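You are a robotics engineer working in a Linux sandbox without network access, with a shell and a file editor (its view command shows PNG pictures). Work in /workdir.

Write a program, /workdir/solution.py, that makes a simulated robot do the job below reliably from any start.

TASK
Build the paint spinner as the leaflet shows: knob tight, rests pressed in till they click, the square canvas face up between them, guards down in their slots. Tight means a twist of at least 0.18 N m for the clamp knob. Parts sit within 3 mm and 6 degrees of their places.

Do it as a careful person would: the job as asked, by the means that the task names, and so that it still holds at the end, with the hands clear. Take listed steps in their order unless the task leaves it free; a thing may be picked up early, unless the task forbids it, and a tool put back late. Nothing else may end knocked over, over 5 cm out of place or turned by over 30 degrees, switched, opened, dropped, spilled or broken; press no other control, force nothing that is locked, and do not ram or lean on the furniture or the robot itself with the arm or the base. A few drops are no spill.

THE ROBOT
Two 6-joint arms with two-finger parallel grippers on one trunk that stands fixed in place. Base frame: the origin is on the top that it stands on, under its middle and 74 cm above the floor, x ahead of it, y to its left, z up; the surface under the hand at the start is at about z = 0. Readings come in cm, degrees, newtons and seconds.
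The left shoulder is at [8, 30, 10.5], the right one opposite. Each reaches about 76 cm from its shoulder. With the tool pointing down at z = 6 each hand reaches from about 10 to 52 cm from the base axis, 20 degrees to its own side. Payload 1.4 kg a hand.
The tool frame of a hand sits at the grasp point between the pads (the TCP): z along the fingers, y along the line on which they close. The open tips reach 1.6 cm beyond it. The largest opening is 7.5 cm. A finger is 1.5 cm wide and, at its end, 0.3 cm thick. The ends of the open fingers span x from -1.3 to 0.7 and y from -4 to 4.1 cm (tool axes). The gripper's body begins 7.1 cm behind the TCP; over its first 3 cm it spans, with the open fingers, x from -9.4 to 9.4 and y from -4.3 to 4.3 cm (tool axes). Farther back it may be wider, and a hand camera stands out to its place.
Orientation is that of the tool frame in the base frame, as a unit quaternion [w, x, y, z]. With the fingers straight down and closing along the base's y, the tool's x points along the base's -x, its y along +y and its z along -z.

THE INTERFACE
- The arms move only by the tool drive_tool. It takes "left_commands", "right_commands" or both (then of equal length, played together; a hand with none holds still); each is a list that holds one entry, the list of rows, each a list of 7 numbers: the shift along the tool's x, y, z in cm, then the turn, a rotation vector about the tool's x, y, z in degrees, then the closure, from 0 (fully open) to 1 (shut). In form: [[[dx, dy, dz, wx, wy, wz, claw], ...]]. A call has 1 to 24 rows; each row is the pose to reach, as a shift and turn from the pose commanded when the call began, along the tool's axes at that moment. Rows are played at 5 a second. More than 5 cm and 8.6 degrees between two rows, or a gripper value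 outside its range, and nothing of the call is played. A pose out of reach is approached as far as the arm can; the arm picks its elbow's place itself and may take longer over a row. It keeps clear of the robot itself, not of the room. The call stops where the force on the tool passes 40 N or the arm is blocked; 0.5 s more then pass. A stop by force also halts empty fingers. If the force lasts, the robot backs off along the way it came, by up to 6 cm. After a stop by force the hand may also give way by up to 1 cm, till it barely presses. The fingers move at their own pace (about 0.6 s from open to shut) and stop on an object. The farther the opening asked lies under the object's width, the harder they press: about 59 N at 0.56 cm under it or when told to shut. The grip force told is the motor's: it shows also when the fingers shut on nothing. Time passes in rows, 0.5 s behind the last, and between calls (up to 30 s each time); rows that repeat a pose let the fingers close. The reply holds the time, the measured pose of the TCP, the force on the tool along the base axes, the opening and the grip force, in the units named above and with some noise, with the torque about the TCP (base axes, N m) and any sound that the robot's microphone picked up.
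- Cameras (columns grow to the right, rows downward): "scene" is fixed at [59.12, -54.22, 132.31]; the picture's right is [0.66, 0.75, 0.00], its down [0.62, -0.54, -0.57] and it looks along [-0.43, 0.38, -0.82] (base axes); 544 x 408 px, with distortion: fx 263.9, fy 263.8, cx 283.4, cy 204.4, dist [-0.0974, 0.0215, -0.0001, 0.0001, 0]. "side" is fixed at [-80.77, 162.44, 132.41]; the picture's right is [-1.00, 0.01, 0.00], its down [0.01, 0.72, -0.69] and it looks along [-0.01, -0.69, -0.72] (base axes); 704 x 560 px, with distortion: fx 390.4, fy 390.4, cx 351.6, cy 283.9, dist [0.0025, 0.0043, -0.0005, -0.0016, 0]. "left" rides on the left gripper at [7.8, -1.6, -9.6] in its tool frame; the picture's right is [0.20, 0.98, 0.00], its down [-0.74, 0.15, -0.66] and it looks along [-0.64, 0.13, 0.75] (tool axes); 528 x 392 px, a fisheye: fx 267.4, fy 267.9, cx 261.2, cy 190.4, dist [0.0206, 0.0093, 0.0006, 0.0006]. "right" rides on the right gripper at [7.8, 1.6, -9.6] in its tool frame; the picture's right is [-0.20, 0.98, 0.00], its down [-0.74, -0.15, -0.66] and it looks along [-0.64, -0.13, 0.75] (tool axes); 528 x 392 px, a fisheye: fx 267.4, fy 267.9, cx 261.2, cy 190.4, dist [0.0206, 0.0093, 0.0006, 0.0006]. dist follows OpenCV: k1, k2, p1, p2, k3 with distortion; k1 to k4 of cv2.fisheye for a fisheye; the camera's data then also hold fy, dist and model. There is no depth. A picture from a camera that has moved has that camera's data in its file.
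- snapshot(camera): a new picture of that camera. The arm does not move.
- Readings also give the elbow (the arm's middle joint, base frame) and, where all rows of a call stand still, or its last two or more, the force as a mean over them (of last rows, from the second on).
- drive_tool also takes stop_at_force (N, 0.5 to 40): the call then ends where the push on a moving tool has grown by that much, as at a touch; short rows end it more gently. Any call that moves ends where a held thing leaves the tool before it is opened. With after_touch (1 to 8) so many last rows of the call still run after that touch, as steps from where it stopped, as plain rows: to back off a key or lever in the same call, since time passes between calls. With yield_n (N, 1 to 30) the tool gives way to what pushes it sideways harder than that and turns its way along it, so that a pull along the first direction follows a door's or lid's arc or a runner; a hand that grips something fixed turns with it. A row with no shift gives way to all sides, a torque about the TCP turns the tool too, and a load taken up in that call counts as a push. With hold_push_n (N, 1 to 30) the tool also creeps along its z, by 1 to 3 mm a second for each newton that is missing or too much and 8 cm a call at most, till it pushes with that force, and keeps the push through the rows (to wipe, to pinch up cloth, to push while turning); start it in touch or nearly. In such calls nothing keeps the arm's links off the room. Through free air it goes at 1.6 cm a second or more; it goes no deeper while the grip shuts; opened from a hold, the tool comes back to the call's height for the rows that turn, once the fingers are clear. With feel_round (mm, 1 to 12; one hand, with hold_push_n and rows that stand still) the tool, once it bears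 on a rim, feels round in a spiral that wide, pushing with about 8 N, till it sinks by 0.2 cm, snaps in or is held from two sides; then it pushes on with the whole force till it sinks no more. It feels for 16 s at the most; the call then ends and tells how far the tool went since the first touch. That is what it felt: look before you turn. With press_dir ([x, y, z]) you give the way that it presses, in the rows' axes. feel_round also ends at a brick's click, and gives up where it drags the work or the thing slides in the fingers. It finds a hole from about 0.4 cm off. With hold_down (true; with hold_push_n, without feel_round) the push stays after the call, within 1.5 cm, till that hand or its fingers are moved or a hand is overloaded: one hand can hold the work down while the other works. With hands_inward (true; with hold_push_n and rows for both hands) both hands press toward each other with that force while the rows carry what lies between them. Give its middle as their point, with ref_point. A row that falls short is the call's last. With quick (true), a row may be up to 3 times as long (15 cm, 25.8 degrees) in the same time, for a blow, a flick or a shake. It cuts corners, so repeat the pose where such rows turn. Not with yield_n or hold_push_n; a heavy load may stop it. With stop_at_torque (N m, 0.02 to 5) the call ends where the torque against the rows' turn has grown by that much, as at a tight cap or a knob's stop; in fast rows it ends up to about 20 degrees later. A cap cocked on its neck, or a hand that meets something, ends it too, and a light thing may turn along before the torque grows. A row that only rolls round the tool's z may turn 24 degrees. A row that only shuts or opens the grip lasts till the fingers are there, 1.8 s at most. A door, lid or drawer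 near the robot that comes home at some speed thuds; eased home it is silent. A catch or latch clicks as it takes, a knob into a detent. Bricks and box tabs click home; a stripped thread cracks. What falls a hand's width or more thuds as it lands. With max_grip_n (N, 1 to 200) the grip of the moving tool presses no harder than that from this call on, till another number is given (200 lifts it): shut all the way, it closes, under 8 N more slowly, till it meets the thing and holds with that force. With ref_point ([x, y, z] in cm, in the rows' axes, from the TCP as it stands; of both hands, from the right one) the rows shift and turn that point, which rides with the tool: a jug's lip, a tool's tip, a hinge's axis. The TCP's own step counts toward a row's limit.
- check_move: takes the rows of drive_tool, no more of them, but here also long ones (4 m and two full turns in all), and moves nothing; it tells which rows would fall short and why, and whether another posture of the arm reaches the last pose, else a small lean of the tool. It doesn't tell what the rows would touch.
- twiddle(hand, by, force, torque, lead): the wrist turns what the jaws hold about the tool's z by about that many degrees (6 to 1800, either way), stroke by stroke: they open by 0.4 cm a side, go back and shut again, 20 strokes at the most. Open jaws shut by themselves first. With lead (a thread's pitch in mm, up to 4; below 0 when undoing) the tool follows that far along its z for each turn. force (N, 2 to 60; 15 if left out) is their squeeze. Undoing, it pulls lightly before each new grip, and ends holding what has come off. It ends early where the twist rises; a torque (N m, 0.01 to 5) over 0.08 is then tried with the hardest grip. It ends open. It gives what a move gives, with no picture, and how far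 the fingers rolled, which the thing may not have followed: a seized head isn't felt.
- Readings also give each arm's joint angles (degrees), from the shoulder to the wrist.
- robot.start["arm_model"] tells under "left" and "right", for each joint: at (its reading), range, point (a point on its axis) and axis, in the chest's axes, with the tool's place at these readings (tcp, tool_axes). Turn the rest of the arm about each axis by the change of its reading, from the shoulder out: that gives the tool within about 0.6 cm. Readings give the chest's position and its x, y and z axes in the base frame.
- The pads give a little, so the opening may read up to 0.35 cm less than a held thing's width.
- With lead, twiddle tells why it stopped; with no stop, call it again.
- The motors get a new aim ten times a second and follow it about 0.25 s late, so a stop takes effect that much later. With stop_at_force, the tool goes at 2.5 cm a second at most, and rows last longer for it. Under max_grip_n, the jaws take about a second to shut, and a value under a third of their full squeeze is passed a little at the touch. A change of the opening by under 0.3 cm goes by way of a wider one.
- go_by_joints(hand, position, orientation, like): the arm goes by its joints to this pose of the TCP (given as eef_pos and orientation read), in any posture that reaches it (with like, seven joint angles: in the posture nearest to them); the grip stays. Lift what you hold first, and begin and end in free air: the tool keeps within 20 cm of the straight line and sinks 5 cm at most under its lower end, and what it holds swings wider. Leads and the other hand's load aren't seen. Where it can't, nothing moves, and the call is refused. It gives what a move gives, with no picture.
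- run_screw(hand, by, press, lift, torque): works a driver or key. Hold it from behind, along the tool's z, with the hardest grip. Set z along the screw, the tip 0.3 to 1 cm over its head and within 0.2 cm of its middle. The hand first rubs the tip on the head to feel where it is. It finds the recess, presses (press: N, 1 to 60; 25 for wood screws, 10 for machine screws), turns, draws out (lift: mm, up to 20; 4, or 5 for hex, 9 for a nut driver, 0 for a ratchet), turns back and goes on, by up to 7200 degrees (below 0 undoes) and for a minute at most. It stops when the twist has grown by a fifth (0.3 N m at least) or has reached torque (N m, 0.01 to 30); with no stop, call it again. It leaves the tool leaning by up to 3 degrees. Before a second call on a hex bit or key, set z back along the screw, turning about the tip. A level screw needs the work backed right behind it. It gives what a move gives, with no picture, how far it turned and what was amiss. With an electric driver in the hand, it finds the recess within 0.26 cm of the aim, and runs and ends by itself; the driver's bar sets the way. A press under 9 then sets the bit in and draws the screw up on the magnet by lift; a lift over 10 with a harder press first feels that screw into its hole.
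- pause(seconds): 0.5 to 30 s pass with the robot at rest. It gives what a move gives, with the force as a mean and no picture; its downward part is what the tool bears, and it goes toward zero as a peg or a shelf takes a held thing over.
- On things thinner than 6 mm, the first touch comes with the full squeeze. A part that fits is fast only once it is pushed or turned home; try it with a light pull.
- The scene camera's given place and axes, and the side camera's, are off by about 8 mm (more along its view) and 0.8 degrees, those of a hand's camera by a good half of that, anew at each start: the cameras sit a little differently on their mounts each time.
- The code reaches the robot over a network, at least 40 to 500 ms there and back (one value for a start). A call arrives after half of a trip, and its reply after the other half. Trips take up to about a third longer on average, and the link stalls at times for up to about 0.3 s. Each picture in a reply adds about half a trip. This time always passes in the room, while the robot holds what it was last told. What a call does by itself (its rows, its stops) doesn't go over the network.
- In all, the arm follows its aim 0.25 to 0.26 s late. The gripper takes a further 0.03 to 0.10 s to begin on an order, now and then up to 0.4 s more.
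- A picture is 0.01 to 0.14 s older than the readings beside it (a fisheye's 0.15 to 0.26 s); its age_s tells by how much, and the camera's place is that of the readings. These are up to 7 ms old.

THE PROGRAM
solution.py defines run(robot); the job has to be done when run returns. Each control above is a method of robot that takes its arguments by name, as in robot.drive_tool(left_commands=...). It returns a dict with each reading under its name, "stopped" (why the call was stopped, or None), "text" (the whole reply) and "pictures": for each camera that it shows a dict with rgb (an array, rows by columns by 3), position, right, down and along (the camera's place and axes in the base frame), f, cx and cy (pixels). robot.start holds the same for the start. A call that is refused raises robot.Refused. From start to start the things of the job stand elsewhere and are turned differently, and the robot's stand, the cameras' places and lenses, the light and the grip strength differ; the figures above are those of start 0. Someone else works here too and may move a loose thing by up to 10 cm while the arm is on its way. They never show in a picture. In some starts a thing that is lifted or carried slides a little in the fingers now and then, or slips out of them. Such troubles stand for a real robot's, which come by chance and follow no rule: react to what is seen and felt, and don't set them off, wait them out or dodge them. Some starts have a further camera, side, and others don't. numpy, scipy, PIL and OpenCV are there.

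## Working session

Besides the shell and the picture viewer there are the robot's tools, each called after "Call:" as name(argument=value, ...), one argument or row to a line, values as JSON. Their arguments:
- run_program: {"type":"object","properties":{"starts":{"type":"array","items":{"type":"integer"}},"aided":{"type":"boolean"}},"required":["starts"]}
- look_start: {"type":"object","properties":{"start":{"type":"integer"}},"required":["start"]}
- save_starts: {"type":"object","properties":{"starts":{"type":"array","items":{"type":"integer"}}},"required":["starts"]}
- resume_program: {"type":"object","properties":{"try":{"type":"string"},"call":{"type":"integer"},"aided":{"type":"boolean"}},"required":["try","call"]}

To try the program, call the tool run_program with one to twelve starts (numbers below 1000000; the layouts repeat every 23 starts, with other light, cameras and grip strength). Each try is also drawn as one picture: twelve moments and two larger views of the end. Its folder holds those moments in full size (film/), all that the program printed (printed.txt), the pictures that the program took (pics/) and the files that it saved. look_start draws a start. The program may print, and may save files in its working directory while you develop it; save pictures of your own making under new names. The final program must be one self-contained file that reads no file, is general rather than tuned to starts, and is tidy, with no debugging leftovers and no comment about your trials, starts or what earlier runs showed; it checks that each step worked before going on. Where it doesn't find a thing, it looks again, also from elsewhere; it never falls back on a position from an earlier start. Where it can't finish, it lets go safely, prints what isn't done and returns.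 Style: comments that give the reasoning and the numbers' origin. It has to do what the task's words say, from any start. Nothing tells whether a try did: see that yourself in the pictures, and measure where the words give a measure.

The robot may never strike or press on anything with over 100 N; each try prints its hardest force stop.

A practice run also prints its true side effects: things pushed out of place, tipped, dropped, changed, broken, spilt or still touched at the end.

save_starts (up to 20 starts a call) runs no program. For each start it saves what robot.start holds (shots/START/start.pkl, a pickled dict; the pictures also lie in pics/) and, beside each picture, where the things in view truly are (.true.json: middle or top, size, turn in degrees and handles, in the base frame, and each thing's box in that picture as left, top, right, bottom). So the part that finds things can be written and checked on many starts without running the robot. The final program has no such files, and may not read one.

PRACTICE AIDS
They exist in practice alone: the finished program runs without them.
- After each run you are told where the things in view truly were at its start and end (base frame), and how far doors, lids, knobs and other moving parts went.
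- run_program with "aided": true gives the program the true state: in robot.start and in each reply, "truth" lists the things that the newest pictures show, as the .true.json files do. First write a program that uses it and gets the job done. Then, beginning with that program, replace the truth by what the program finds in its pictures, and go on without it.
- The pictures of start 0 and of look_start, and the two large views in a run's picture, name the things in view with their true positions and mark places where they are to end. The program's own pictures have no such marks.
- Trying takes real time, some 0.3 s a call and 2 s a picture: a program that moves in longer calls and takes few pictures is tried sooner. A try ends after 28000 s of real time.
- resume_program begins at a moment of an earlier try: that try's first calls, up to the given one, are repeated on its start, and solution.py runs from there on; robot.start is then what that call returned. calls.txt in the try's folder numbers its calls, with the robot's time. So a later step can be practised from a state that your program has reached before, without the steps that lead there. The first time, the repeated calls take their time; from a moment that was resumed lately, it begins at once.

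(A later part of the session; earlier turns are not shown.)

```bash
cd /workdir && cat dev/src/30_view.py dev/src/40_parts.py
```

```text
# ---------------------------------------------------------------- pictures

def pose_of_picture(picture):
    pose = shift(picture["position"])
    axes = np.array([picture["right"], picture["down"], picture["along"]]).T
    pose[:3, :3] = Rotation.from_matrix(axes).as_matrix()
    return pose


def sample(image, pixels):
    """Image values at a rows-by-columns array of fractional pixels."""
    p = pixels.astype(np.float32)
    return cv2.remap(image, p[..., 0], p[..., 1], cv2.INTER_LINEAR, borderMode=cv2.BORDER_CONSTANT)


class View:
    """A fisheye picture from a hand, and the true pose of the camera that took it."""

    def __init__(self, picture, arm, q):
        self.rgb, self.arm, self.q, self.width = picture["rgb"], arm, q, arm.width
        self.focal = np.array([picture["f"], picture["fy"]])
        self.centre = np.array([picture["cx"], picture["cy"]])
        self.lens = np.r_[np.array(picture["dist"])[::-1], 1]
        self.smooth = cv2.GaussianBlur(self.rgb.astype(np.uint16) * 64, (0, 0), 0.6)
        self.update_pose()

    def update_pose(self):
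        self.pose = self.arm.tool(self.q) @ self.arm.mount()
        self.clear = self.clear_of_hand(self.width)
        # How far (cm) the camera may be from that pose: what the calibration leaves.
        self.doubt = 0.15

    @property
    def eye(self):
        return self.pose[:3, 3]

    def pixels(self, points, pose=None):
        p = place(inverse(self.pose if pose is None else pose), points)
        r = np.hypot(p[..., 0], p[..., 1]) + 1e-9
        angle = np.arctan2(r, p[..., 2])
        return p[..., :2] * (angle * np.polyval(self.lens, angle ** 2) / r)[..., None] * self.focal + self.centre

    def rays(self, pixels):
        m = (np.asarray(pixels, float) - self.centre) / self.focal
        angle = bent = norm(m) + 1e-9
        for _ in range(5):
            angle = bent / np.polyval(self.lens, angle ** 2)
        local = np.concatenate([m * (np.sin(angle) / bent)[..., None], np.cos(angle)[..., None]], -1)
        return local @ self.pose[:3, :3].T

    def at_height(self, pixels, z):
        rays = self.rays(pixels)
        return self.eye + rays * ((z - self.eye[2]) / np.minimum(rays[..., 2], -0.02))[..., None]

    def clear_of_hand(self, opening):
        """1 where the picture shows neither its black corners nor the hand itself."""
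        clear = np.zeros(self.rgb.shape[:2], np.uint8)
        cv2.circle(clear, tuple(int(c) for c in self.centre), int(1.1 * self.focal[0]), 1, -1)
        mount, y = self.arm.mount(), opening / 2
        # Cross-sections of a finger: z, x of its back edge, thickness.
        cuts = [(1.6, -0.75, 0.33), (-1.25, -3.1, 0.8), (-5.2, -6.5, 2.6), (-7.3, -7, 2.6)]
        shapes = [np.array([(x, s * (y + t), z) for z, back, thick in pair
                            for x, t in ((0.58, 0), (0.58, thick), (back, 0), (back, 0.3))])
                  for s in (-1, 1) for pair in zip(cuts, cuts[1:])]
        shapes.append(grid([0.6, -3], np.linspace(-5, 5, 9), [-6.3, -12]))
        for corners in shapes:
            hull = cv2.convexHull(np.round(self.pixels(corners, mount)).astype(np.int32))
            cv2.fillConvexPoly(clear, hull, 0)
        return cv2.erode(clear, np.ones((5, 5), np.uint8), borderValue=0)

    def shows(self, points, pose=None):
        p = np.round(np.nan_to_num(self.pixels(points, pose))).astype(int)
        rows, columns = self.clear.shape
        return self.clear[np.clip(p[..., 1], 0, rows - 1), np.clip(p[..., 0], 0, columns - 1)] > 0

    def likeness(self, tint, colours):
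        logs = np.log(colours + 8)
        r, b = (logs[..., k] - logs[..., 1] - cast for k, cast in zip((0, 2), self.arm.colour_cast))
        return TINTS[tint](r, b, colours[..., 1])

    def plan(self, image, frame, half, scale):
        """`image` laid out on the x-y plane of `frame`, `scale` px to the cm, rows along x."""
        axis = np.arange(-half, half, 1 / scale)
        coarse = np.linspace(axis[0], axis[-1], 41)
        pixels = self.pixels(place(frame, grid(coarse, coarse, [0]))).reshape(41, 41, 2).astype(np.float32)
        index = grid(*[np.linspace(0, 40, len(axis))] * 2).T.reshape(2, len(axis), -1)
        pixels = np.stack([ndimage.map_coordinates(pixels[..., k], index, order=1) for k in (0, 1)], -1)
        return sample(image, pixels), sample(self.clear, pixels) > 0


# ------------------------------------------------------------- calibration

# The straight edges of the right hand's fingers that its camera sees in outline, triangulated
# from pictures at several openings: two ends (tool frame, fingers shut), which finger, and on
# which side (in y) the air is. The left hand is the mirror image.
FINGER_EDGES = [
    ((0.57, -0.38, 1.00), (0.60, -0.75, -1.25), -1, -1), ((0.60, -0.75, -1.25), (0.57, -2.34, -4.97), -1, -1),
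    ((0.57, -2.34, -4.97), (0.40, -2.51, -7.15), -1, -1), ((0.51, 0.40, 1.06), (0.54, 0.79, -1.21), 1, 1),
    ((0.54, 0.79, -1.21), (0.55, 2.58, -5.50), 1, 1), ((0.55, 2.58, -5.50), (0.49, 2.58, -6.45), 1, 1),
    ((0.51, -0.06, 1.60), (-0.71, 0.02, 1.34), -1, 1), ((-0.71, 0.02, 1.34), (-5.34, -0.25, -3.86), -1, 1),
    ((0.51, 0.06, 1.60), (-0.71, -0.02, 1.34), 1, -1), ((-0.71, -0.02, 1.34), (-5.34, 0.25, -3.86), 1, -1)]

# The spinner base in its own frame (origin on the bench under the pin), measured from pictures.
TRAY_Z, SEAT_Z, PIN_TOP = 1.3, 2.5, 5.5
BASE_HALF, POST_INNER, POST_TOP, SLOT_AT = 12.79, 10.14, 7.45, 11.8
# The paint marks printed on its tray, as the leaflet also shows them: x, y and area.
MARKS = np.array([
    (10.87, -3.58, 0.59), (8.62, 1.97, 1.09), (8.74, -1.47, 0.10), (8.13, -4.33, 0.10), (5.69, 7.01, 1.16),
    (6.40, -5.43, 0.42), (6.51, -2.91, 0.12), (4.54, 0.23, 0.42), (3.85, -1.03, 0.13), (3.02, 5.37, 0.11),
    (3.01, -5.80, 0.12), (2.74, -10.31, 0.41), (0.15, 6.36, 1.05), (-0.84, -5.93, 2.39), (-2.79, 4.98, 0.25),
    (-2.92, -7.05, 0.24), (-4.21, -11.41, 0.42), (-4.85, -9.70, 0.17), (-7.57, -5.16, 0.09),
    (-9.11, 4.47, 0.12), (-11.51, 7.20, 0.52)])
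MARK_POINTS = np.c_[MARKS[:, :2], np.full(len(MARKS), TRAY_Z)]


def measure_fingers(view):
    """Where the camera sits relative to the open fingers, from their dark outline.
    Returns the mount's error and a matrix that weighs deviations from it, or None."""
    mirror = np.array([1, -SIDE[view.arm.hand], 1])
    points, along, air = [], [], []
    for a, b, finger, side in FINGER_EDGES:
        a, b = np.array(a), np.array(b)
        for share in np.linspace(0.15, 0.82, int(2 * norm(b - a)) + 2):
            points.append(mirror * (a + share * (b - a) + [0, finger * view.width / 2, 0]))
            along.append(mirror * (b - a))
            air.append(side * mirror[1])
    points, air, nominal = np.array(points), np.array(air), camera_mount(view.arm.hand)
    tangents = unit(view.pixels(points + 0.01 * np.array(along), nominal) - view.pixels(points, nominal))
    normals = np.c_[tangents[:, 1], -tangents[:, 0]] * air[:, None]
    grey = view.rgb.astype(np.float32).mean(2)
    soft = cv2.GaussianBlur(np.log(grey + 10), (0, 0), 2)
    shifts = grid(*[np.arange(-1.5, 1.51, 0.15)] * 3)
    tried = view.pixels(points, nominal @ shift(shifts))
    contrast = np.minimum(sample(soft, tried + 3 * normals) - sample(soft, tried - 3 * normals), 0.6)
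    error = np.r_[shifts[contrast.sum(1).argmax()], 0, 0, 0]
    for reach in (8, 5, 3, 2):
        at, steps = view.pixels(points, nominal @ twist(error)), np.arange(-reach, reach + 0.01, 0.2)
        profile = sample(grey, at[:, None] + steps[:, None] * normals[:, None])
        found = at + normals * steps[ndimage.gaussian_filter1d(profile, 4, order=1).argmax(1), None]

        def misses(e):
            return ((view.pixels(points, nominal @ twist(e)) - found) * normals).sum(1)

        fit = least_squares(lambda e: np.r_[misses(e), 0.3 * e / ERROR_SPREAD[MOUNT_ERROR]], error,
                            loss="cauchy", f_scale=reach / 4)
        error = fit.x
    if np.mean(np.abs(misses(error)) < 0.8) < 0.75:
        return None
    # The outline itself is known to about 0.3 mm and 0.15 degree.
    spread = 0.25 * inverse(fit.jac.T @ fit.jac) + np.diag([0.03] * 3 + [0.15] * 3) ** 2
    return error, inverse(np.linalg.cholesky(spread))


def measure_colour_cast(views, base):
    """How far a camera's colours are off, from the bench's wood in front of and beside the base."""
    points = place(base, grid(np.arange(-32, 12), np.arange(-40, 40), [0]))
    colours = np.vstack([sample(view.rgb, view.pixels(points)[None])[0, view.shows(points)] for view in views])
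    logs = np.log(colours[(colours.max(1) < 245) & (colours[:, 1] > 110)] + 8.0)
    offsets, cast = logs[:, [0, 2]] - logs[:, [1]] - WOOD, np.zeros(2)
    for radius in (0.3, 0.14, 0.1, 0.07):
        cast = np.median(offsets[norm(offsets - cast) < radius], 0)
    return cast


def find_spots(view, frame, half, scale):
    """Bright spots on a blue-grey ground about the origin of `frame`: places (base frame) and areas."""
    plan, shown = view.plan(view.rgb, frame, half, scale)
    ground = cv2.medianBlur(plan, int(2.1 * scale) * 2 + 1).astype(np.float32)
    excess = cv2.GaussianBlur((plan - ground).max(2), (0, 0), 0.8)
    spoilt = ~shown | (plan.sum(2) < 0.6 * ground.sum(2)) | (ground[..., 2] < 0.9 * ground[..., 0])
    labels = ndimage.label(excess > 15)[0]
    spots = []
    for number, box in enumerate(ndimage.find_objects(labels), 1):
        box = tuple(slice(max(s.start - 4, 0), s.stop + 4) for s in box)
        inside = labels[box] == number
        peak = excess[box][inside].max()
        if peak < 25 or max(inside.shape) > 4 * scale or spoilt[box][ndimage.binary_dilation(inside, iterations=3)].any():
            continue
        weight = np.clip((excess[box] / peak - 0.3) / 0.4, 0, 1) * inside
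        middle = (np.array(ndimage.center_of_mass(weight)) + [box[0].start, box[1].start]) / scale - half
        spots.append([*place(frame, np.r_[middle, 0]), weight.sum() / scale ** 2])
    spots = np.reshape(spots, (-1, 4))
    return spots[:, :3], spots[:, 3]


def match_marks(spots, areas):
    """How many marks fit spots, and at which pose of the base, going by any two spots that could be two larger marks."""
    matches = [(0, None)]
    for i, j in itertools.combinations(np.flatnonzero(MARKS[:, 2] > 0.55), 2):
        span = MARK_POINTS[j] - MARK_POINTS[i]
        like = [np.flatnonzero(np.abs(np.log(areas / MARKS[k, 2])) < 0.6) for k in (i, j)]
        for a, b in itertools.product(*like):
            if abs(norm(spots[b] - spots[a]) / norm(span) - 1) < 0.12:
                pose = (upright((spots[a] + spots[b]) / 2, heading(spots[b] - spots[a]) - heading(span))
                        @ shift(-(MARK_POINTS[i] + MARK_POINTS[j]) / 2))
                gaps = norm(place(pose, MARK_POINTS)[:, None] - spots).min(1)
                matches.append((np.exp(-(gaps / 0.6) ** 2).sum(), pose))
    return max(matches, key=lambda match: match[0])


def guess_base(view, tilts=(0,)):
    """The rough pose at which the base shows, or None. The camera's pose may be out by any of these `tilts`."""
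    ahead = view.at_height([view.centre[0], 90], TRAY_Z)
    spots, areas = find_spots(view, shift(ahead), 36, 9)
    best, best_score = None, 5.5
    for about_x, about_y in grid(tilts, tilts):
        error = shift(view.eye) @ turn(0, about_x) @ turn(1, about_y) @ shift(-view.eye)
        rays = place(error, spots) - view.eye
        score, pose = match_marks(view.eye + rays * (TRAY_Z - view.eye[2]) / rays[:, 2:], areas)
        if score > best_score:
            best, best_score = inverse(error) @ pose, score
    return best


class Sighting:
    """The base as one picture shows it: its pose in the camera's frame, and how sure that is."""

    def __init__(self, view, seen, information, marks):
        self.view, self.seen, self.information, self.marks = view, seen, information, marks


def sight_base(view, base, slack=(0.2, 0.3), least=4):
    """Fits the marks to the spots in a picture. `slack` is how far (cm, degrees) the base may
    seem off `base`. Returns None unless at least `least` marks fit to a pixel."""
    seen, taken = inverse(view.pose) @ base, view.pose
    prior, error = np.repeat(slack, 3), np.zeros(6)
    for gate in (0.8, 0.5, 0.3) if slack[0] > 0.5 else (0.55,):
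        view.pose = base @ inverse(seen @ twist(error))
        spots, areas = find_spots(view, base @ shift(TRAY_Z * UP), 13, 13)
        pixels, view.pose = view.pixels(spots), taken
        if len(spots) < least:
            return None
        gaps = norm(place(base, MARK_POINTS)[:, None] - spots)
        nearest = gaps.argmin(1)
        # A mark that is partly hidden has the wrong area, and its middle would mislead.
        used = (gaps.min(1) < gate) & (np.abs(areas[nearest] - MARKS[:, 2]) < 0.13 + 0.17 * MARKS[:, 2])

        def misses(e):
            return view.pixels(MARK_POINTS[used], inverse(seen @ twist(e))) - pixels[nearest[used]]

        while True:
            if used.sum() < min(least, 6):
                return None
            error, information = solve(lambda e: np.r_[misses(e).ravel() / 0.25, e / prior], error)
            off = norm(misses(error))
            if off.max() < 0.8:
                break
            used[np.flatnonzero(used)[off.argmax()]] = False
    if used.sum() < least:
        return None
    return Sighting(view, seen @ twist(error), information - np.diag(0.99 / prior ** 2), used.sum())


def calibrate(arm, fingers, sightings, base, base_is_known):
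    """Sets the arm's errors so that all its sightings show the base in one place; returns that
    place. The first arm to be calibrated settles where the base is, and the second goes by it."""
    q = np.array([s.view.q for s in sightings])
    # Gear play and the age of a picture leave about 0.7 mm and 0.15 degree that no model explains.
    play = np.diag([0.07] * 3 + [0.15] * 3) ** 2
    weights = [inverse(np.linalg.cholesky(inverse(s.information) + play)) for s in sightings]

    def moved_base(x):
        return base @ upright([x[-3], x[-2], 0], x[-1])

    def residuals(x):
        errors = x[:-3]
        expected = inverse(arm.frames(q, errors)[-1] @ arm.mount(errors)) @ moved_base(x)
        misses = [w @ untwist(inverse(s.seen) @ e) for w, s, e in zip(weights, sightings, expected)]
        return np.concatenate(misses + [errors / ERROR_SPREAD, fingers[1] @ (errors[MOUNT_ERROR] - fingers[0]),
                                        x[-3:] / (0.001 if base_is_known else 20)])

    x = solve(residuals, np.r_[arm.errors, 0, 0, 0], 3)[0]
    arm.errors = x[:-3]
    return moved_base(x)



# --------------------------------------------------------------- the parts

def ramp(value, low, high):
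    return np.clip((value - low) / (high - low), 0, 1)


# How much a colour is like a part's, from r = ln(red / green), b = ln(blue / green) and the
# brightness. The limits lie between the part under glare and the wood of bench and board.
WOOD = np.array([0.14, -0.25])
< truncated lines 287-313 >
... are (radius, from, to) of what stands out along z. It is recognised by the outline of
    convex `pieces` of one tint, with `holes` as (rim, the way that it faces in z). It stands at
    one of the `levels`: mostly on the bench, or 1.2 cm higher on the board or on one of the arms."""

    def __init__(self, name, count, size, tint, pieces, holes=(), pins=(), turns=None, reversible=False,
                 levels=(0, 1.2)):
        self.name, self.count, self.size, self.tint = name, count, np.array(size), tint
        self.pieces, self.holes, self.pins = pieces, holes, pins
        self.turns, self.reversible, self.levels = turns, reversible, levels
        self.is_round = turns is None
        self.middle = self.size[2] / 2 * UP

    def outline(self, eye):
        """Points along the outline as seen from `eye` (all in the part's frame), the outline's
        direction there, with the part on its right, and whether it is that of a hole."""
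        along = unit(self.middle - eye)
        right = unit(np.cross(along, [0.01, 0.02, 1]))
        axes = np.array([right, np.cross(along, right), along])

        def flat(points):
            p = (points - eye) @ axes.T
            return (p[:, :2] / np.maximum(p[:, 2:], 0.5)).astype(np.float32)

        shapes = self.pieces + [rim for rim, way in self.holes if way * unit(eye - rim[0])[2] > 0.3]
        hulls = [shape[cv2.convexHull(flat(shape), returnPoints=False)[:, 0]] for shape in shapes]
        found = []
        for number, hull in enumerate(hulls):
            is_hole = number >= len(self.pieces)
            sides = np.roll(hull, -1, 0) - hull
            counts = np.maximum(np.ceil(norm(sides) / 0.5), 3 if len(hull) < 9 else 1).astype(int)
            side = np.repeat(np.arange(len(hull)), counts)
            share = (np.arange(len(side)) - (np.cumsum(counts) - counts)[side] + 0.5) / counts[side]
            points = hull[side] + share[:, None] * sides[side]
            keep = np.ones(len(points), bool)
            for other in [] if is_hole else hulls[:number] + hulls[number + 1:len(self.pieces)]:
                corners = flat(other)
                edges, offsets = unit(np.roll(corners, -1, 0) - corners), flat(points)[:, None] - corners
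                keep &= (edges[:, 0] * offsets[..., 1] - edges[:, 1] * offsets[..., 0]).min(1) < -0.002
            found.append(np.c_[points, unit(sides[side]) * (-1 if is_hole else 1), np.full(len(side), is_hole)][keep])
        found = np.vstack(found)
        return found[:, :3], found[:, 3:6], found[:, 6] > 0

    def balls(self):
        """The part as balls (x, y, z, radius), for keeping it clear while it is carried."""
        radius = np.clip(self.size.min() / 2, 0.2, 0.8)
        reach = self.size / 2 - radius
        centres = grid(*[np.linspace(-r, r, int(np.ceil(r / 1.3)) + 1) for r in reach])
        if self.is_round:
            centres[:, :2] = unit(centres[:, :2]) * reach[0]
        pins = [(0, 0, z, r) for r, low, high in self.pins for z in (low + r, high - r)]
        return np.array([(*(centre + self.middle), radius) for centre in centres] + pins)

    def resting(self, point, axis, level):
        """The pose of a round part over `point` that touches the ground at `level`, its axis as given."""
        slant = np.arccos(np.clip(axis[2], -1, 1))
        height = level + self.size[0] / 2 * np.sin(slant) + self.middle[2] * abs(axis[2])
        return upright([*point[:2], height], heading(axis)) @ turn(1, np.degrees(slant)) @ shift(-self.middle)

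    def turned_over(self, pose):
        return pose @ shift(2 * self.middle) @ turn(0, 180)


class Sheet(Kind):
    """A thin plate: besides its outline, both borders of each narrow face that looks at the camera count."""

    def outline(self, eye):
        half, found = self.size / 2, []
        for axis, way, side in itertools.product((0, 2), (-1, 1), (-1, 1)):
            if way * (eye - self.middle)[axis] > half[axis] + 1 or side * eye[1] > 0:
                # The corners are rounded, so the last 1.2 cm of each edge are left out.
                along = np.eye(3)[2 - axis]
                steps = np.arange(1.2 - half @ along, half @ along - 1.2, 0.4)
                points = self.middle + half * (way * np.eye(3)[axis] + [0, side, 0]) + np.outer(steps, along)
                found.append(np.c_[points, np.outer(np.sign(np.cross(along, points - eye) @ [0, side, 0]), along)])
        # Right before the camera, an edge may lie too many pixels off to be found.
        found = np.vstack(found)
        found = found[norm(found[:, :3] - eye) > 5]
        return found[:, :3], found[:, 3:], np.zeros(len(found), bool)


# Heights of the parts' undersides in the finished spinner, the stud's top and pitch, and the parts'
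# sizes, all as measured in close pictures from the hands.
HUB_Z, ARM_Z, KNOB_Z, CANVAS_Z = 2.85, 6.45, 7.65, 9.25
STUD_TOP, PITCH = 9.05, 0.125
HOLE_AT = 7.08
END_HOLES = [(ring(0.32, 1.2, x), 1) for x in (-HOLE_AT, HOLE_AT)]
ARM_ENDS = [grid([1.35 * s, 8.4 * s], [-1.3, 1.3], [0, 1.2]) for s in (-1, 1)]
BEARING = Kind("bearing", 2, (2.6, 2.6, 0.8), "red", [ring(1.08, 0.8)], [(ring(0.762, 0.8), 1)], reversible=True)
SPACER = Kind("spacer", 1, (1.75, 1.75, 1.4), "yellow", [lathe((0.87, 0), (0.87, 1.4))],
              [(ring(0.545, 1.4), 1)], reversible=True)
HUB = Kind("hub", 1, (4, 4, 3.6), "pale", [ring(2, 3.6), lathe((0.4, 3.6), (0.4, 6.1))], pins=[(0.4, 3.6, 6.2)])
# Its sides mirror the bench, so it is told by its top. From close by, its whole outline counts.
HUB_BODY = Kind("hub", 1, HUB.size, "any", [lathe((2, 0), (2, 3.6)), HUB.pieces[1]])
BLACK_ARM = Kind("black arm", 1, (16.8, 2.6, 1.2), "black", ARM_ENDS + [grid([-1.35, 1.35], [-1.3, 1.3], [0, 0.6])],
                 END_HOLES + [(ring(0.44, 0.6), 1)], turns=2)
ORANGE_ARM = Kind("orange arm", 1, (16.8, 2.6, 1.2), "orange",
                  ARM_ENDS + [grid([-1.35, 1.35], [-1.3, 1.3], [0.6, 1.2])], END_HOLES + [(ring(0.44, 1.2), 1)], turns=2)
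KNOB = Kind("knob", 1, (3.15, 3.15, 1.9), "blue", [lathe((1.57, 0), (1.57, 1.68), (1.33, 1.9))], [(ring(0.45, 0), -1)])
REST = Kind("rest", 4, (2.8, 2.8, 1.6), "yellow", [lathe((1.4, 0), (1.4, 1.6)), lathe((0.5, 1.6), (0.5, 2.1), (0.27, 2.8))],
            pins=[(0.3, -0.9, 0), (0.5, 1.6, 2.8)])
CANVAS = Kind("canvas", 1, (12.7, 12.7, 1.8), "teal", [grid([-6.35, 6.35], [-6.35, 6.35], [0, 1.8])], turns=4,
              levels=[3.3])
GUARD = Kind("guard", 4, (21.6, 0.4, 13), "white", [grid([-10.3, 10.3], [-0.2, 0.2], [13])], turns=2, levels=[1])
# In the stand a guard is told by its bright top edge. Once it is free, its whole outline counts.
GUARD_FACE = Sheet("guard", 4, GUARD.size, "any", [grid([-10.8, 10.8], [-0.2, 0.2], [0, 13])], turns=2)
BOARD = Kind("board", 1, (17.5, 17.5, 1.2), "brown", [grid([-8.73, 8.73], [-8.73, 8.73], [0, 1.2])], turns=4, levels=[0])
POSTS = Kind("posts", 1, (2 * BASE_HALF, 2 * BASE_HALF, 2 * POST_TOP), "dark",
             [grid(*[[POST_INNER, BASE_HALF]] * 2, [TRAY_Z, POST_TOP]) * [*corner, 1] for corner in grid([-1, 1], [-1, 1])], turns=4)
KINDS = [GUARD, CANVAS, BOARD, ORANGE_ARM, BLACK_ARM, HUB, REST, KNOB, BEARING, SPACER]


def trace(kind, pose, view, reach, screens=()):
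    """Looks for the part's edges within `reach` pixels of where `pose` puts them. Returns the
    outline's points, their normals in the picture, how far out the edges lie, how well each one
    fits, and the share of the outline that shows."""
    eye = place(inverse(pose), view.eye)
    face = kind.turned_over(np.eye(4)) if kind.reversible and eye[2] < kind.middle[2] else np.eye(4)
    points, directions, is_hole = kind.outline(place(face, eye))
    points, directions = place(face, points), directions @ face[:3, :3].T
    keep = view.shows(place(pose, points))
    for solid in screens:
        keep &= ~solid.hides(view.eye, place(pose, points))
    if keep.sum() < 8:
        return None
    points, directions, is_hole = points[keep], directions[keep], is_hole[keep, None]
    at = view.pixels(place(pose, points))
    tangents = unit(view.pixels(place(pose, points + 0.01 * directions)) - at)
    normals = np.c_[tangents[:, 1], -tangents[:, 0]]
    # Profiles across the outline in quarter pixels; a side's colour is taken 1.5 px off the edge.
    steps = np.arange(-int(4 * reach) - 6, int(4 * reach) + 7) / 4
    colours = sample(view.smooth, at[:, None] + steps[:, None] * normals[:, None]).astype(np.float32) / 64
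    like, light = view.likeness(kind.tint, colours), colours.mean(2) + 20
    if kind is BEARING:
        # Its red seal lies between steel rings that may be dark or glaring, so only redness counts.
        colours = colours @ np.array([[1], [-1.7], [0.7]], np.float32) * 2
    slope = (4 * norm(ndimage.gaussian_filter1d(colours, 2.5, axis=1, order=1, mode="nearest"))
             / light.mean(1, keepdims=True))[:, 6:-6]
    drop = np.clip(like[:, :-12] - like[:, 12:], 0, 1)
    darker = ramp(light[:, :-12] / light[:, 12:], 1.03, 1.3)
    expected = np.maximum(drop, np.where(is_hole, darker * (kind is not BEARING), 0.4 * like[:, :-12]))
    steps, rows = steps[6:-6], np.arange(len(points))
    best = (np.sqrt(slope) * (0.2 + expected) * (1 - 0.5 * (steps / reach) ** 2)).argmax(1)
    # The tint tells which edge it is, and the steepest slope nearby where exactly that lies.
    best = np.where(np.abs(steps - steps[best, None]) <= 1, slope, 0).argmax(1)
    merit = ramp(slope[rows, best], 0.01, 0.06) * (0.15 + 0.85 * ramp(expected[rows, best], 0, 0.6))
    return points, normals, steps[best], merit, keep.mean()


def fit_part(kind, pose, views, spread, reaches=(5, 3, 2), screens=()):
    """Moves a part's outline onto its edges in one or more pictures. `spread` says how far it may be
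    from `pose`: cm along and degrees about its own axes. Returns the pose, and from 0 to 1 how well
    it fits. Of several cameras each may be off by its `doubt`, and blur may swell an outline."""
    start, slips = pose, np.zeros((len(views), 4))
    prior = np.r_[spread, np.ravel([[view.doubt if len(views) > 1 else 1e-3] * 3 + [0.3] for view in views])]
    about = shift(kind.middle)
    for reach in (*reaches, 0):
        moved = np.r_[untwist(inverse(start @ about) @ pose @ about), slips.ravel()]
        information, gradient = np.diag(prior ** -2), moved / prior ** 2
        score, weight = 0.0, 1e-6
        for i, view in enumerate(views):
            seen = shift(slips[i, :3]) @ pose
            traced = trace(kind, seen, view, reach or 2.5, screens)
            if traced is None:
                continue
            points, normals, offsets, merit, shown = traced
            score += shown * np.mean(merit / (1 + (offsets / 1.2) ** 4))
            weight += shown
            moves = view.pixels(place(seen, points + 0.01 * np.eye(4, 3)[:, None]))
            pulls = ((moves[:3] - moves[3]) * normals).sum(2).T / 0.01
            jac = np.zeros((len(points), len(prior)))
            jac[:, :6] = np.c_[pulls, np.radians(np.cross(points - kind.middle, pulls))]
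            jac[:, 6 + 4 * i:10 + 4 * i] = np.c_[pulls @ pose[:3, :3].T, np.ones(len(points))]
            misses, noise = offsets - slips[i, 3], 0.3 * max(reach, 1)
            trust = merit / (noise ** 2 + 0.36 * misses ** 2)
            information += jac.T @ (jac * trust[:, None])
            gradient -= jac.T @ (misses * trust)
        if reach:
            step = -np.linalg.solve(information, gradient)
            pose = pose @ about @ twist(step[:6]) @ inverse(about)
            slips += step[6:].reshape(-1, 4)
    return pose, score / weight - 0.015 * np.sum((moved / prior)[6:] ** 2) / (4 * len(views) + 1)


def around(pose, reach):
    """A pose, and eight more `reach` cm around it."""
    return shift(grid([0, -reach, reach], [0, -reach, reach], [0])) @ pose


def along(pose, step):
    """A pose, and others that lie up to 3.6 cm along its x axis."""
    return pose @ shift(np.outer(sorted(np.arange(-3.6, 3.7, step), key=abs), [1, 0, 0]))


def best_of(kind, starts, views, spread, screens, enough=1.0):
    """The fit from the first of some poses or, unless that scores `enough`, a clearly better one from another."""
    fits = []
    for start in starts:
        fits.append(fit_part(kind, start, views, spread, (8, 5, 3, 2), screens))
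        if fits[0][1] > enough:
            break
    return max(fits, key=lambda fit: fit[1] - 0.05 * min(norm((fit[0] - starts[0])[:3, 3]), 0.8))


PLAN_SCALE = 3


def plan_of(views, tint, xs, ys, z, screens=()):
    """How much the ground at height z has a tint, as the mean of the pictures that show it."""
    points = grid(xs, ys, [z])
    total, weights = np.zeros(len(points)), np.full(len(points), 5.0)
    for view in views:
        near = np.flatnonzero(norm(points - view.eye) < min(60, 2.2 * (view.eye[2] - z)))
        near = near[view.shows(points[near])]
        for solid in screens:
            near = near[~solid.hides(view.eye, points[near])]
        columns, rows = np.round(view.pixels(points[near])).astype(int).T
        weight = np.minimum(view.focal[0] / norm(points[near] - view.eye), 12) ** 2
        total[near] += weight * view.likeness(tint, view.smooth[rows, columns] / np.float32(64))
        weights[near] += weight
    return (total / weights).reshape(len(xs), -1).astype(np.float32), weights.reshape(len(xs), -1) > 6


def likely_places(kind, views, low, high, count, screens=(), taken=()):
    """Upright poses outside the solids `taken` at which the pictures show a patch of the part's tint
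    and size, best first."""
    xs, ys = (np.arange(a, b, 1 / PLAN_SCALE) for a, b in zip(low, high))
    half = np.abs(kind.pieces[0][:, :2]).max(0)
    span = np.arange(-int((norm(half) + 1.3) * PLAN_SCALE), int((norm(half) + 1.3) * PLAN_SCALE) + 1) / PLAN_SCALE
    options, responses = [], []
    for level in kind.levels:
        plan = plan_of(views, kind.tint, xs, ys, level + kind.pieces[0][:, 2].mean(), screens)[0]
        for yaw in [0] if kind.is_round else np.arange(0, 360 / kind.turns, 2 if kind is GUARD else 4):
            body = Solid(turn(2, yaw), [*half, 9], kind.is_round)
            gap = body.distance(grid(span, span, [0])).reshape(len(span), -1)
            inside, around = gap < 0.05, (gap > 0.5) & (gap < 1.3)
            stencil = inside / inside.sum() - around / around.sum()
            responses.append(cv2.filter2D(plan, -1, stencil, borderType=cv2.BORDER_REPLICATE))
            options.append((level, yaw))
    best, which = np.max(responses, 0), np.argmax(responses, 0)
    for solid in taken:
        best[solid.distance(grid(xs, ys, [solid.pose[2, 3]])).reshape(best.shape) < 0.4] = 0
    poses = []
    while len(poses) < count and best.max() > 0.03:
        i, j = np.unravel_index(best.argmax(), best.shape)
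        level, yaw = options[which[i, j]]
        poses.append(upright([xs[i], ys[j], level], yaw))
        best[Solid(poses[-1], [*half, 9]).distance(grid(xs, ys, [0])).reshape(best.shape) < 1.2] = 0
    return poses
```

```bash
cd /workdir && cat dev/src/50_bench.py
```

```text
# ------------------------------------------------------------ looking round

# How far (degrees) a hand's camera may tilt from its readings.
UNCALIBRATED = np.arange(-9, 10, 3)


class Thing:
    """One part, and how well its pictures fitted."""
    numbers = itertools.count(100)

    def __init__(self, kind, pose, score):
        self.kind, self.pose, self.score = kind, pose, score
        self.name = f"{kind.name} {next(self.numbers)}"
        self.is_sure = self.is_built_in = False
        self.bad_grasps = []

    @property
    def middle(self):
        return place(self.pose, self.kind.middle)


class Bench:
    """What is known of the bench, its walls and the things on it, and how to learn more."""

    def __init__(self, robot):
        self.robot = robot
        # Until the bench has been looked over, all that is lower than the guards counts as
        # taken, and the walls as standing just beyond where the hands start.
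        self.solids = {
            "bench": Solid.spanning([-200, -200, -50], [200, 200, 0]),
            "unseen": Solid.spanning([14, -200, 0], [200, 200, 14.5]),
            "mast foot": MAST[0], "mast": MAST[1],
            "leaflets": Solid.spanning([53, -200, 0], [200, 200, 200])}
        self.left, self.right = self.arms = [Arm(robot, hand, self.solids) for hand in SIDE]
        self.left.other, self.right.other = self.right, self.left
        self.set_wall(self.right.tool()[1, 3] - 9)
        self.views, self.base, self.fingers = [], None, {}
        self.things, self.mistaken = [], []
        self.sightings = {arm: [] for arm in self.arms}
        self.rng = np.random.default_rng(1)

    def set_wall(self, y):
        self.wall_y = y
        self.solids["side wall"] = Solid.spanning([-200, -300, 0], [200, y, 200])
        # An idle arm is folded up over its own shoulder and turned aside, as far as the wall allows.
        for arm, swing in zip(self.arms, (25, -np.clip(1.8 * (self.right.foot[1] - y - 14), 0, 45))):
            arm.parked = np.array([swing, -25, 90, 80, 0, 0.0])

    def look(self, arm):
        self.views.append(arm.look())
        return self.views[-1]

    def raise_hands(self):
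        """Straight up first, since a hand may start between two guards. The wrist's stop
        allows that height only with the tool leaning outward."""
        for arm in self.arms:
            tool = arm.tool()
            toward = heading(tool[:3, 3] - arm.foot)
            arm.straight(shift([*tool[:2, 3], 21]) @ hand_down(heading(-tool[:3, 0]), 24, toward), 1.5)
            arm.park(0)

    def measure_hand(self, arm):
        for lean in (0, -25, 25):
            if lean:
                arm.travel(arm.parked + [0, 0, 0, -15, 0, lean])
            self.fingers[arm] = measure_fingers(self.look(arm))
            if self.fingers[arm]:
                arm.errors[MOUNT_ERROR] = self.fingers[arm][0]
                return
        raise Trouble(f"the {arm.hand} camera does not show its fingers")

    def viewpoints(self, arm, count=5000):
        """Random postures that are well clear of everything and look down, with their cameras."""
        q = self.rng.uniform([-100, -35, 25, 35, -50, -114], [100, 55, 125, 86, 50, 114], (count, 6))
        cameras = arm.tool(q) @ arm.mount()
        good = place(cameras, [0, -0.4, 0.9])[:, 2] - cameras[:, 2, 3] < -0.65
        q, cameras = q[good], cameras[good]
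        good = (arm.clearance(q, 0.5) > 2.5) & (arm.tool(q)[:, 2, 3] > 11)
        return q[good], cameras[good]

    @staticmethod
    def sharpness(view, cameras, points):
        """Pixels to the cm on level ground, in the foreshortened direction; 0 where not shown."""
        sight = cameras[..., None, :3, 3] - points
        return view.shows(points, cameras) * view.focal[0] * sight[..., 2] / norm(sight) ** 2

    def look_over(self, arm, points, wanted):
        """Takes the picture that best covers `points`, each weighed by `wanted`."""
        q, cameras = self.viewpoints(arm)
        sharp = self.sharpness(self.narrow_view[arm], cameras, points)
        gain = np.clip((sharp - 4) / 3, 0, 1) @ wanted / (1 + np.abs(q - arm.q).max(1) / 300)
        arm.travel(q[gain.argmax()], 0.5, 2)
        return self.look(arm)

    def find_base(self, arm):
        points = grid([32, 38, 44], np.arange(-34, 10, 4), [TRAY_Z])
        wanted = np.ones(len(points))
        for _ in range(8):
            view = self.look_over(arm, points, wanted)
            guess = guess_base(view, UNCALIBRATED)
            sighting = guess is not None and sight_base(view, guess, (3, 5), 9)
            if sighting:
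                self.sightings[arm].append(sighting)
                return flattened(view.pose @ sighting.seen)
            wanted[view.shows(points)] *= 0.4
        raise Trouble("the spinner base is not to be seen")

    def calibrate_arm(self, arm):
        """Looks at the base from seven postures, as unlike each other as can be."""
        is_known, sightings = self.base is not None, self.sightings[arm]
        if not is_known:
            self.base = self.find_base(arm)
        taken = [arm.q]
        for _ in range(14):
            q, cameras = self.viewpoints(arm, 12000)
            good = (self.sharpness(self.narrow_view[arm], cameras, place(self.base, MARK_POINTS)) - 3).clip(0, 3).sum(1)
            q = q[good >= min(0.85 * good.max(), np.sort(good)[-25])]
            unlike = norm((q[:, None] - taken) * [2, 1, 1, 1.5, 1.5, 0.7]).min(1)
            taken.append(q[(unlike - 0.15 * np.abs(q - arm.q).max(1)).argmax()])
            arm.travel(taken[-1], 0.5, 3)
            view = self.look(arm)
            guess = self.base if len(sightings) >= 3 else guess_base(view, UNCALIBRATED)
            sighting = guess is not None and sight_base(view, guess, (3, 5), 8)
            if sighting:
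                sightings.append(sighting)
                self.base = calibrate(arm, self.fingers[arm], sightings, self.base, is_known)
            if len(sightings) == 7:
                break
        if len(sightings) < 4:
            raise Trouble(f"the {arm.hand} camera does not make out the base")
        for view in self.views:
            view.update_pose()
        arm.colour_cast = measure_colour_cast([s.view for s in sightings], self.base)

    def get_ready(self):
        self.raise_hands()
        self.narrow_view = {}
        for arm in (self.right, self.left):
            self.measure_hand(arm)
            self.narrow_view[arm] = View(self.robot.start["pictures"][arm.hand], arm, arm.q)
            self.narrow_view[arm].clear = self.narrow_view[arm].clear_of_hand(0.5)

    # The room

    def find_wall(self):
        """The side wall is no nearer than the bench's wood has been seen to go."""
        ys = np.arange(self.wall_y + 8, -130, -1.0)
        wood = plan_of(self.views, "wood", np.arange(0, 55.0), ys, 0)[0]
        is_bench = ndimage.maximum_filter1d((wood > 0.6).sum(0) >= 10, 3, origin=-1)
        self.set_wall(min(self.wall_y, ys[is_bench.argmin()] + 1.5))

    def find_leaflets(self):
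        """Leaflets lean back by about 30 degrees wherever the far side of the bench shows no wood.
        Their feet are in one line, where the wood gives way to paper, 18 cm before the wall."""
        xs, ys = np.arange(44, 66, 0.5), np.arange(self.wall_y, 90, 1.0)
        wood, seen = plan_of(self.views, "wood", xs, ys, 0, self.screens())
        paper = plan_of(self.views, "white", xs, ys, 0, self.screens())[0]
        is_bare = ~ndimage.binary_opening((wood[xs > 58] > 0.5).mean(0) < 0.4, np.ones(10))
        evidence = ((wood - paper) * seen)[:, ~is_bare].sum(1)
        foot = min(xs[np.cumsum(evidence + 1).argmax()], 58)
        del self.solids["leaflets"]
        self.solids["back wall"] = Solid.spanning([foot + 17, -200, 0], [200, 200, 200])
        for number, (run,) in enumerate(ndimage.find_objects(ndimage.label(~is_bare)[0])):
            self.solids[f"leaflet {number}"] = Solid.spanning(
                [0, ys[run][0] - 2, -1], [25, ys[run][-1] + 2, 32], shift([foot - 0.5, 0, 0]) @ turn(1, 25))

    def add_base(self):
        solids = self.solids
        solids["tray"] = Solid.spanning([-BASE_HALF, -BASE_HALF, 0], [BASE_HALF, BASE_HALF, TRAY_Z], self.base)
        solids["seat"] = Solid(self.base @ shift(UP), [1.5, 1.5, SEAT_Z - 1.15], True)
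        solids["pin"] = Solid(self.base @ shift(PIN_TOP / 2 * UP), [0.5, 0.5, PIN_TOP / 2], True)
        for side in range(4):
            frame = self.base @ turn(2, 90 * side)
            solids[f"rim {side}"] = Solid.spanning([11, -BASE_HALF, 0], [BASE_HALF, BASE_HALF, 2.7], frame)
            solids[f"post {side}"] = Solid.spanning([POST_INNER, POST_INNER, 0], [BASE_HALF, BASE_HALF, POST_TOP], frame)

    def move_base(self, base):
        """The base has been shifted, and with it all that is built onto it."""
        note('BASE MOVED', untwist(inverse(self.base) @ base))
        base = flattened(base)
        for thing in [thing for thing in self.things if thing.is_built_in]:
            self.put(thing, base @ inverse(self.base) @ thing.pose)
        self.base = base
        self.add_base()

    def screens(self, but="nothing"):
        """The solids that are large enough to hide a part from a camera."""
        names = ("guard", "canvas", "stand", "post", "rim", "hub", "mast")
        return [solid for name, solid in self.solids.items() if name.startswith(names) and not name.startswith(but)]

    def cover(self, arm, count, near=None):
        """Takes pictures of the bench, or of the part of it `near` some places, till all of it has been seen twice."""
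        for _ in range(count):
            points = grid(np.arange(4, 60, 3), np.arange(self.wall_y - 5, 42, 3), [0.5])
            times = np.zeros(len(points))
            for view in self.views:
                is_hidden = np.any([solid.hides(view.eye, points) for solid in self.screens()], 0)
                times += ramp(self.sharpness(view, view.pose, points), 4, 7) * np.where(is_hidden, 0.25, 1)
            wanted = np.clip(2 - times, 0, 2) ** 2 * (norm(points - arm.foot) < norm(points - arm.other.foot) + 8)
            if near is not None:
                wanted *= cdist(points[:, :2], near[:, :2]).min(1) < 13
            if wanted.sum() < (40 if near is None else 8):
                break
            arm.other.park()
            self.look_over(arm, points, wanted)
            self.find_wall()

    def survey(self):
        self.get_ready()
        for arm in (self.right, self.left):
            arm.other.park()
            self.calibrate_arm(arm)
            self.add_base()
            self.find_wall()
            self.cover(arm, 10 if arm is self.right else 7)
        self.take_stock()

    def take_stock(self):
        self.recognise_all()
        self.find_leaflets()
        # What else lies about, such as another kit's parts, is flat and is only to be flown over.
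        del self.solids["unseen"]
        self.solids["clutter"] = Solid.spanning([-200, -200, -50], [200, 200, 2.2])

    def recognise_all(self):
        for kind in KINDS:
            self.recognise(kind)
            for guard in [guard for guard in self.loose(GUARD) if not guard.is_sure][:1]:
                self.inspect(guard)
        self.add_supports()

    def add_supports(self):
        """The guards' stand and the canvas's block are mostly hidden, but go with what they carry."""
        guards = self.loose(GUARD)
        if len(guards) == GUARD.count or guards and "stand" not in self.solids:
            middle = np.mean([guard.middle for guard in guards], 0)
            self.solids["stand"] = Solid(upright([*middle[:2], 2], heading(guards[0].pose[:3, 0])), [6.3, 7.7, 2])
        for canvas in self.loose(CANVAS):
            self.solids["pedestal"] = Solid(shift([*canvas.middle[:2], 1.6]), [3.1, 3.1, 1.6], True)

    # The parts

    def loose(self, kind):
        return [thing for thing in self.things if thing.kind is kind and not thing.is_built_in]

    def built(self, *kinds):
        return [thing for kind in kinds for thing in self.things if thing.kind is kind and thing.is_built_in]

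    def put(self, thing, pose):
        """Notes where a thing is; with None, that it is no longer there."""
        for name in [name for name in self.solids if name.startswith(thing.name)]:
            del self.solids[name]
        self.things = [other for other in self.things if other is not thing]
        if pose is not None:
            kind, thing.pose = thing.kind, pose
            self.things.append(thing)
            # A guard has round corners and play along its slot, so a finger may brush past its end.
            half = kind.size / 2 - [0.6 * (kind is GUARD and thing.is_built_in), 0, 0]
            self.solids[thing.name] = Solid(pose @ shift(kind.middle), half, kind.is_round)
            for radius, low, high in kind.pins:
                self.solids[f"{thing.name} {low}"] = Solid(
                    pose @ shift((low + high) / 2 * UP), [radius, radius, (high - low) / 2], True)

    def ground_under(self, point):
        """The height of what a small part over this point would stand on."""
        supports = [solid for name, solid in self.solids.items() if name.startswith(("board", "tray")) or " arm" in name]
        return max([0] + [round(2 * solid.half[2], 1) for solid in supports
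                          if solid.distance(np.r_[point[:2], 0.6]) < 0])

    def best_fit(self, kind, pose, views, reaches):
        """Fits a part standing upright. A round one that fits badly so is tried leaning and lying too."""
        screens, fits = self.screens(kind.name), []
        levels = kind.levels if len(kind.levels) == 1 else {0, self.ground_under(pose[:3, 3]) or 1.2}
        for level, start in itertools.product(sorted(levels), along(pose, 1.2) if kind is GUARD else [pose]):
            start = shift((level - pose[2, 3]) * UP) @ start
            fitted, score = fit_part(kind, start, views, [1, 1, 0.02, 0.05, 0.05, 5], reaches, screens)
            hovers = kind.is_round and abs(level - self.ground_under(fitted[:3, 3])) > 0.5
            fits.append((fitted, score - 0.15 * hovers - 0.05 * (level == 1.2 and not kind.is_round)))
        pose, score = max(fits, key=lambda fit: fit[1])
        if kind.is_round and 0.2 < score < 0.8:
            slants = (45, 90) if kind.reversible else (40, 90, 180)
            axes = {tuple(np.round(hand_down(0, 180 - slant, yaw)[:3, 2], 3) + 0) for slant, yaw in grid(slants, range(0, 360, 45))}
            for axis in sorted(axes):
                start = kind.resting(pose[:3, 3], np.array(axis), 0.3 * pose[2, 3])
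                fit = fit_part(kind, start, views, [0.7, 0.7, 0.7, 20, 20, 1], reaches, screens)
                if fit[1] > score + 0.06 and place(fit[0], kind.middle)[2] > kind.middle[2] - 0.2:
                    fits.append(fit)
        pose, score = max(fits, key=lambda fit: fit[1])
        return kind.turned_over(pose) if kind.reversible and tilt(pose) > 90 else pose, score

    def views_of(self, kind, pose):
        """The pictures at hand that would show a part at this pose, best first."""
        face = place(pose, kind.pieces[0].mean(0) * UP)
        views = [view for view in self.views if view.shows(face)
                 and not any(solid.hides(view.eye, face) for solid in self.screens(kind.name))]
        return sorted(views, key=lambda view: norm(view.eye - face) / (0.2 + view.shows(place(pose, kind.pieces[0])).mean()))

    def recognise(self, kind):
        """Picks the parts of a kind that are still missing out of the pictures at hand."""
        missing = kind.count - sum(thing.kind is kind for thing in self.things)
        if not missing:
            return
        taken = [self.solids[thing.name] for thing in self.things if thing.kind.tint == kind.tint]
        taken += [Solid(shift(point), [1.2, 1.2, 1], True) for other, point in self.mistaken if other is kind]
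        found = []
        for pose in likely_places(kind, self.views, (-2, self.wall_y - 2), (66, 46), missing + (9 if kind is SPACER else 3),
                                  self.screens(kind.name), taken):
            found.append(Thing(kind, *self.best_fit(kind, pose, self.views_of(kind, pose)[:5], (5, 3, 2))))
            if sum(thing.score > 0.8 for thing in found) >= missing:
                break
        for thing in sorted(found, key=lambda thing: -thing.score):
            is_new = all(norm(thing.middle - other.middle) > 1.5 for other in self.things if other.kind is kind)
            if missing and is_new and thing.score > 0.35:
                thing.is_sure = thing.score > 0.78 and tilt(thing.pose) < 5 and kind is not GUARD
                self.put(thing, thing.pose)
                missing -= 1
        note(kind.name, *['%.2f%s' % (t.score, '*' * (t in self.things)) for t in found])

    def camera_postures(self, arm, point, near, far, other_q=None, width=0.45, count=9000):
        """Random free postures, with their cameras, that have `point` above the fingers in the picture
        or, with a larger `width`, beside them."""
        draw = self.rng.uniform
        tools = hand_down(draw(-180, 180, count), draw(0, 75, count), draw(-180, 180, count))
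        cameras = tools @ arm.mount()
        across = draw(-width, width, count)
        in_picture = unit(np.c_[across, draw(-0.45, -0.3 + ramp(abs(across), 0.45, 1.3)), np.ones(count)])
        rays = (cameras[:, :3, :3] @ in_picture[..., None])[..., 0]
        tools[:, :3, 3] = point - rays * draw(near, far, (count, 1)) - cameras[:, :3, 3]
        q = arm.joints_for(tools)
        q = q[room_in_joints(q) > 3][:900]
        if len(q):
            q = q[arm.clearance(q, 0.5, other_q=other_q) > 2.5]
        return q, arm.tool(q) @ arm.mount()

    def would_show(self, arm, cameras, points, screens):
        """For each of a hand's camera poses, which of the points it would show."""
        is_hidden = np.any([screen.hides(cameras[:, None, :3, 3], points) for screen in screens], 0)
        return self.narrow_view[arm].shows(points, cameras) & ~is_hidden

    def look_closely(self, thing, count):
        """Close pictures of a thing from unlike sides. From straight above, the ceiling light would glare on it."""
        kind, views = thing.kind, []
        arm = min(self.arms, key=lambda arm: norm(thing.middle - arm.foot) + 15 * SIDE[arm.hand])
        q, cameras = self.camera_postures(arm, thing.middle, 12.5 + 0.75 * kind.size[0], 28 + 0.6 * kind.size[0], arm.other.parked)
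        sights = cameras[:, :3, 3] - thing.middle
        shown = self.would_show(arm, cameras, place(thing.pose, kind.balls()[:, :3]), self.screens(kind.name))
        cost = norm(sights) / 5 + np.abs(unit(sights)[:, 2] - 0.75) * 6 - 10 * shown.mean(1)
        for _ in range(count if len(q) else 0):
            best = (cost + np.abs(q - arm.q).max(1) / 150).argmin()
            cost += 3 * (unit(sights) @ unit(sights[best])).clip(0) ** 2
            arm.travel(q[best], 0.5, 3)
            views.append(self.look(arm))
        return views

    def inspect(self, thing):
        """Three close pictures settle what a thing is and how it lies."""
        kind, views = thing.kind, self.look_closely(thing, 3)
        if kind is GUARD:
            return self.measure_guards(thing, views)
        start = upright(thing.middle * [1, 1, 0], heading(thing.pose[:3, 0]))
        pose, thing.score = self.best_fit(kind, start, views, (12, 8, 5, 3, 2))
        # Only yellow parts have look-alikes: each other, and brass nuts of other kits.
        thing.is_sure = thing.score > (0.6 if kind.tint == "yellow" else 0.42)
        self.put(thing, pose if thing.is_sure else None)
        if not thing.is_sure:
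            self.mistaken.append((kind, thing.middle))
        note('inspect', thing.name, thing.score, place(pose, kind.middle), tilt(pose))

    def measure_guards(self, first, views):
        """Close pictures of one guard show its neighbours too. Their upright ends tell where they are lengthwise."""
        self.recognise(GUARD)
        for guard in [guard for guard in self.loose(GUARD) if norm(guard.middle - first.middle) < 14]:
            pose, score = best_of(GUARD_FACE, along(guard.pose, 0.9), views, [1, 0.3, 0.05, 0.5, 0.5, 2], self.screens(guard.name))
            note('measure', guard.name, score, untwist(inverse(guard.pose) @ pose))
            guard.is_sure = score > 0.3
            self.put(guard, pose if guard.is_sure else None if guard is first else guard.pose)

    def look_again(self, near=None):
        """Takes stock anew, of the whole bench or `near` some places. Older pictures no longer count."""
        self.views, self.mistaken = [], []
        for arm in (self.right, self.left):
            self.cover(arm, 10 if near is None else 4, near)
        for thing in [thing for thing in self.things if not thing.is_built_in]:
            views = self.views_of(thing.kind, thing.pose)
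            if len(views) > 1 and norm(views[1].eye - thing.middle) < 40:
                self.put(thing, None)
        self.recognise_all()

    def find(self, kind):
        """A loose part of this kind whose place is sure. One that is missing is looked for in the
        pictures at hand, then twice more all over the bench."""
        for search in range(7):
            for thing in sorted(self.loose(kind), key=lambda thing: (not thing.is_sure, -thing.score)):
                if not thing.is_sure:
                    self.inspect(thing)
                if thing.is_sure:
                    return thing
            if search in (2, 4):
                self.look_again()
            else:
                self.recognise(kind)
        raise Trouble(f"no {kind.name} is to be seen")
```

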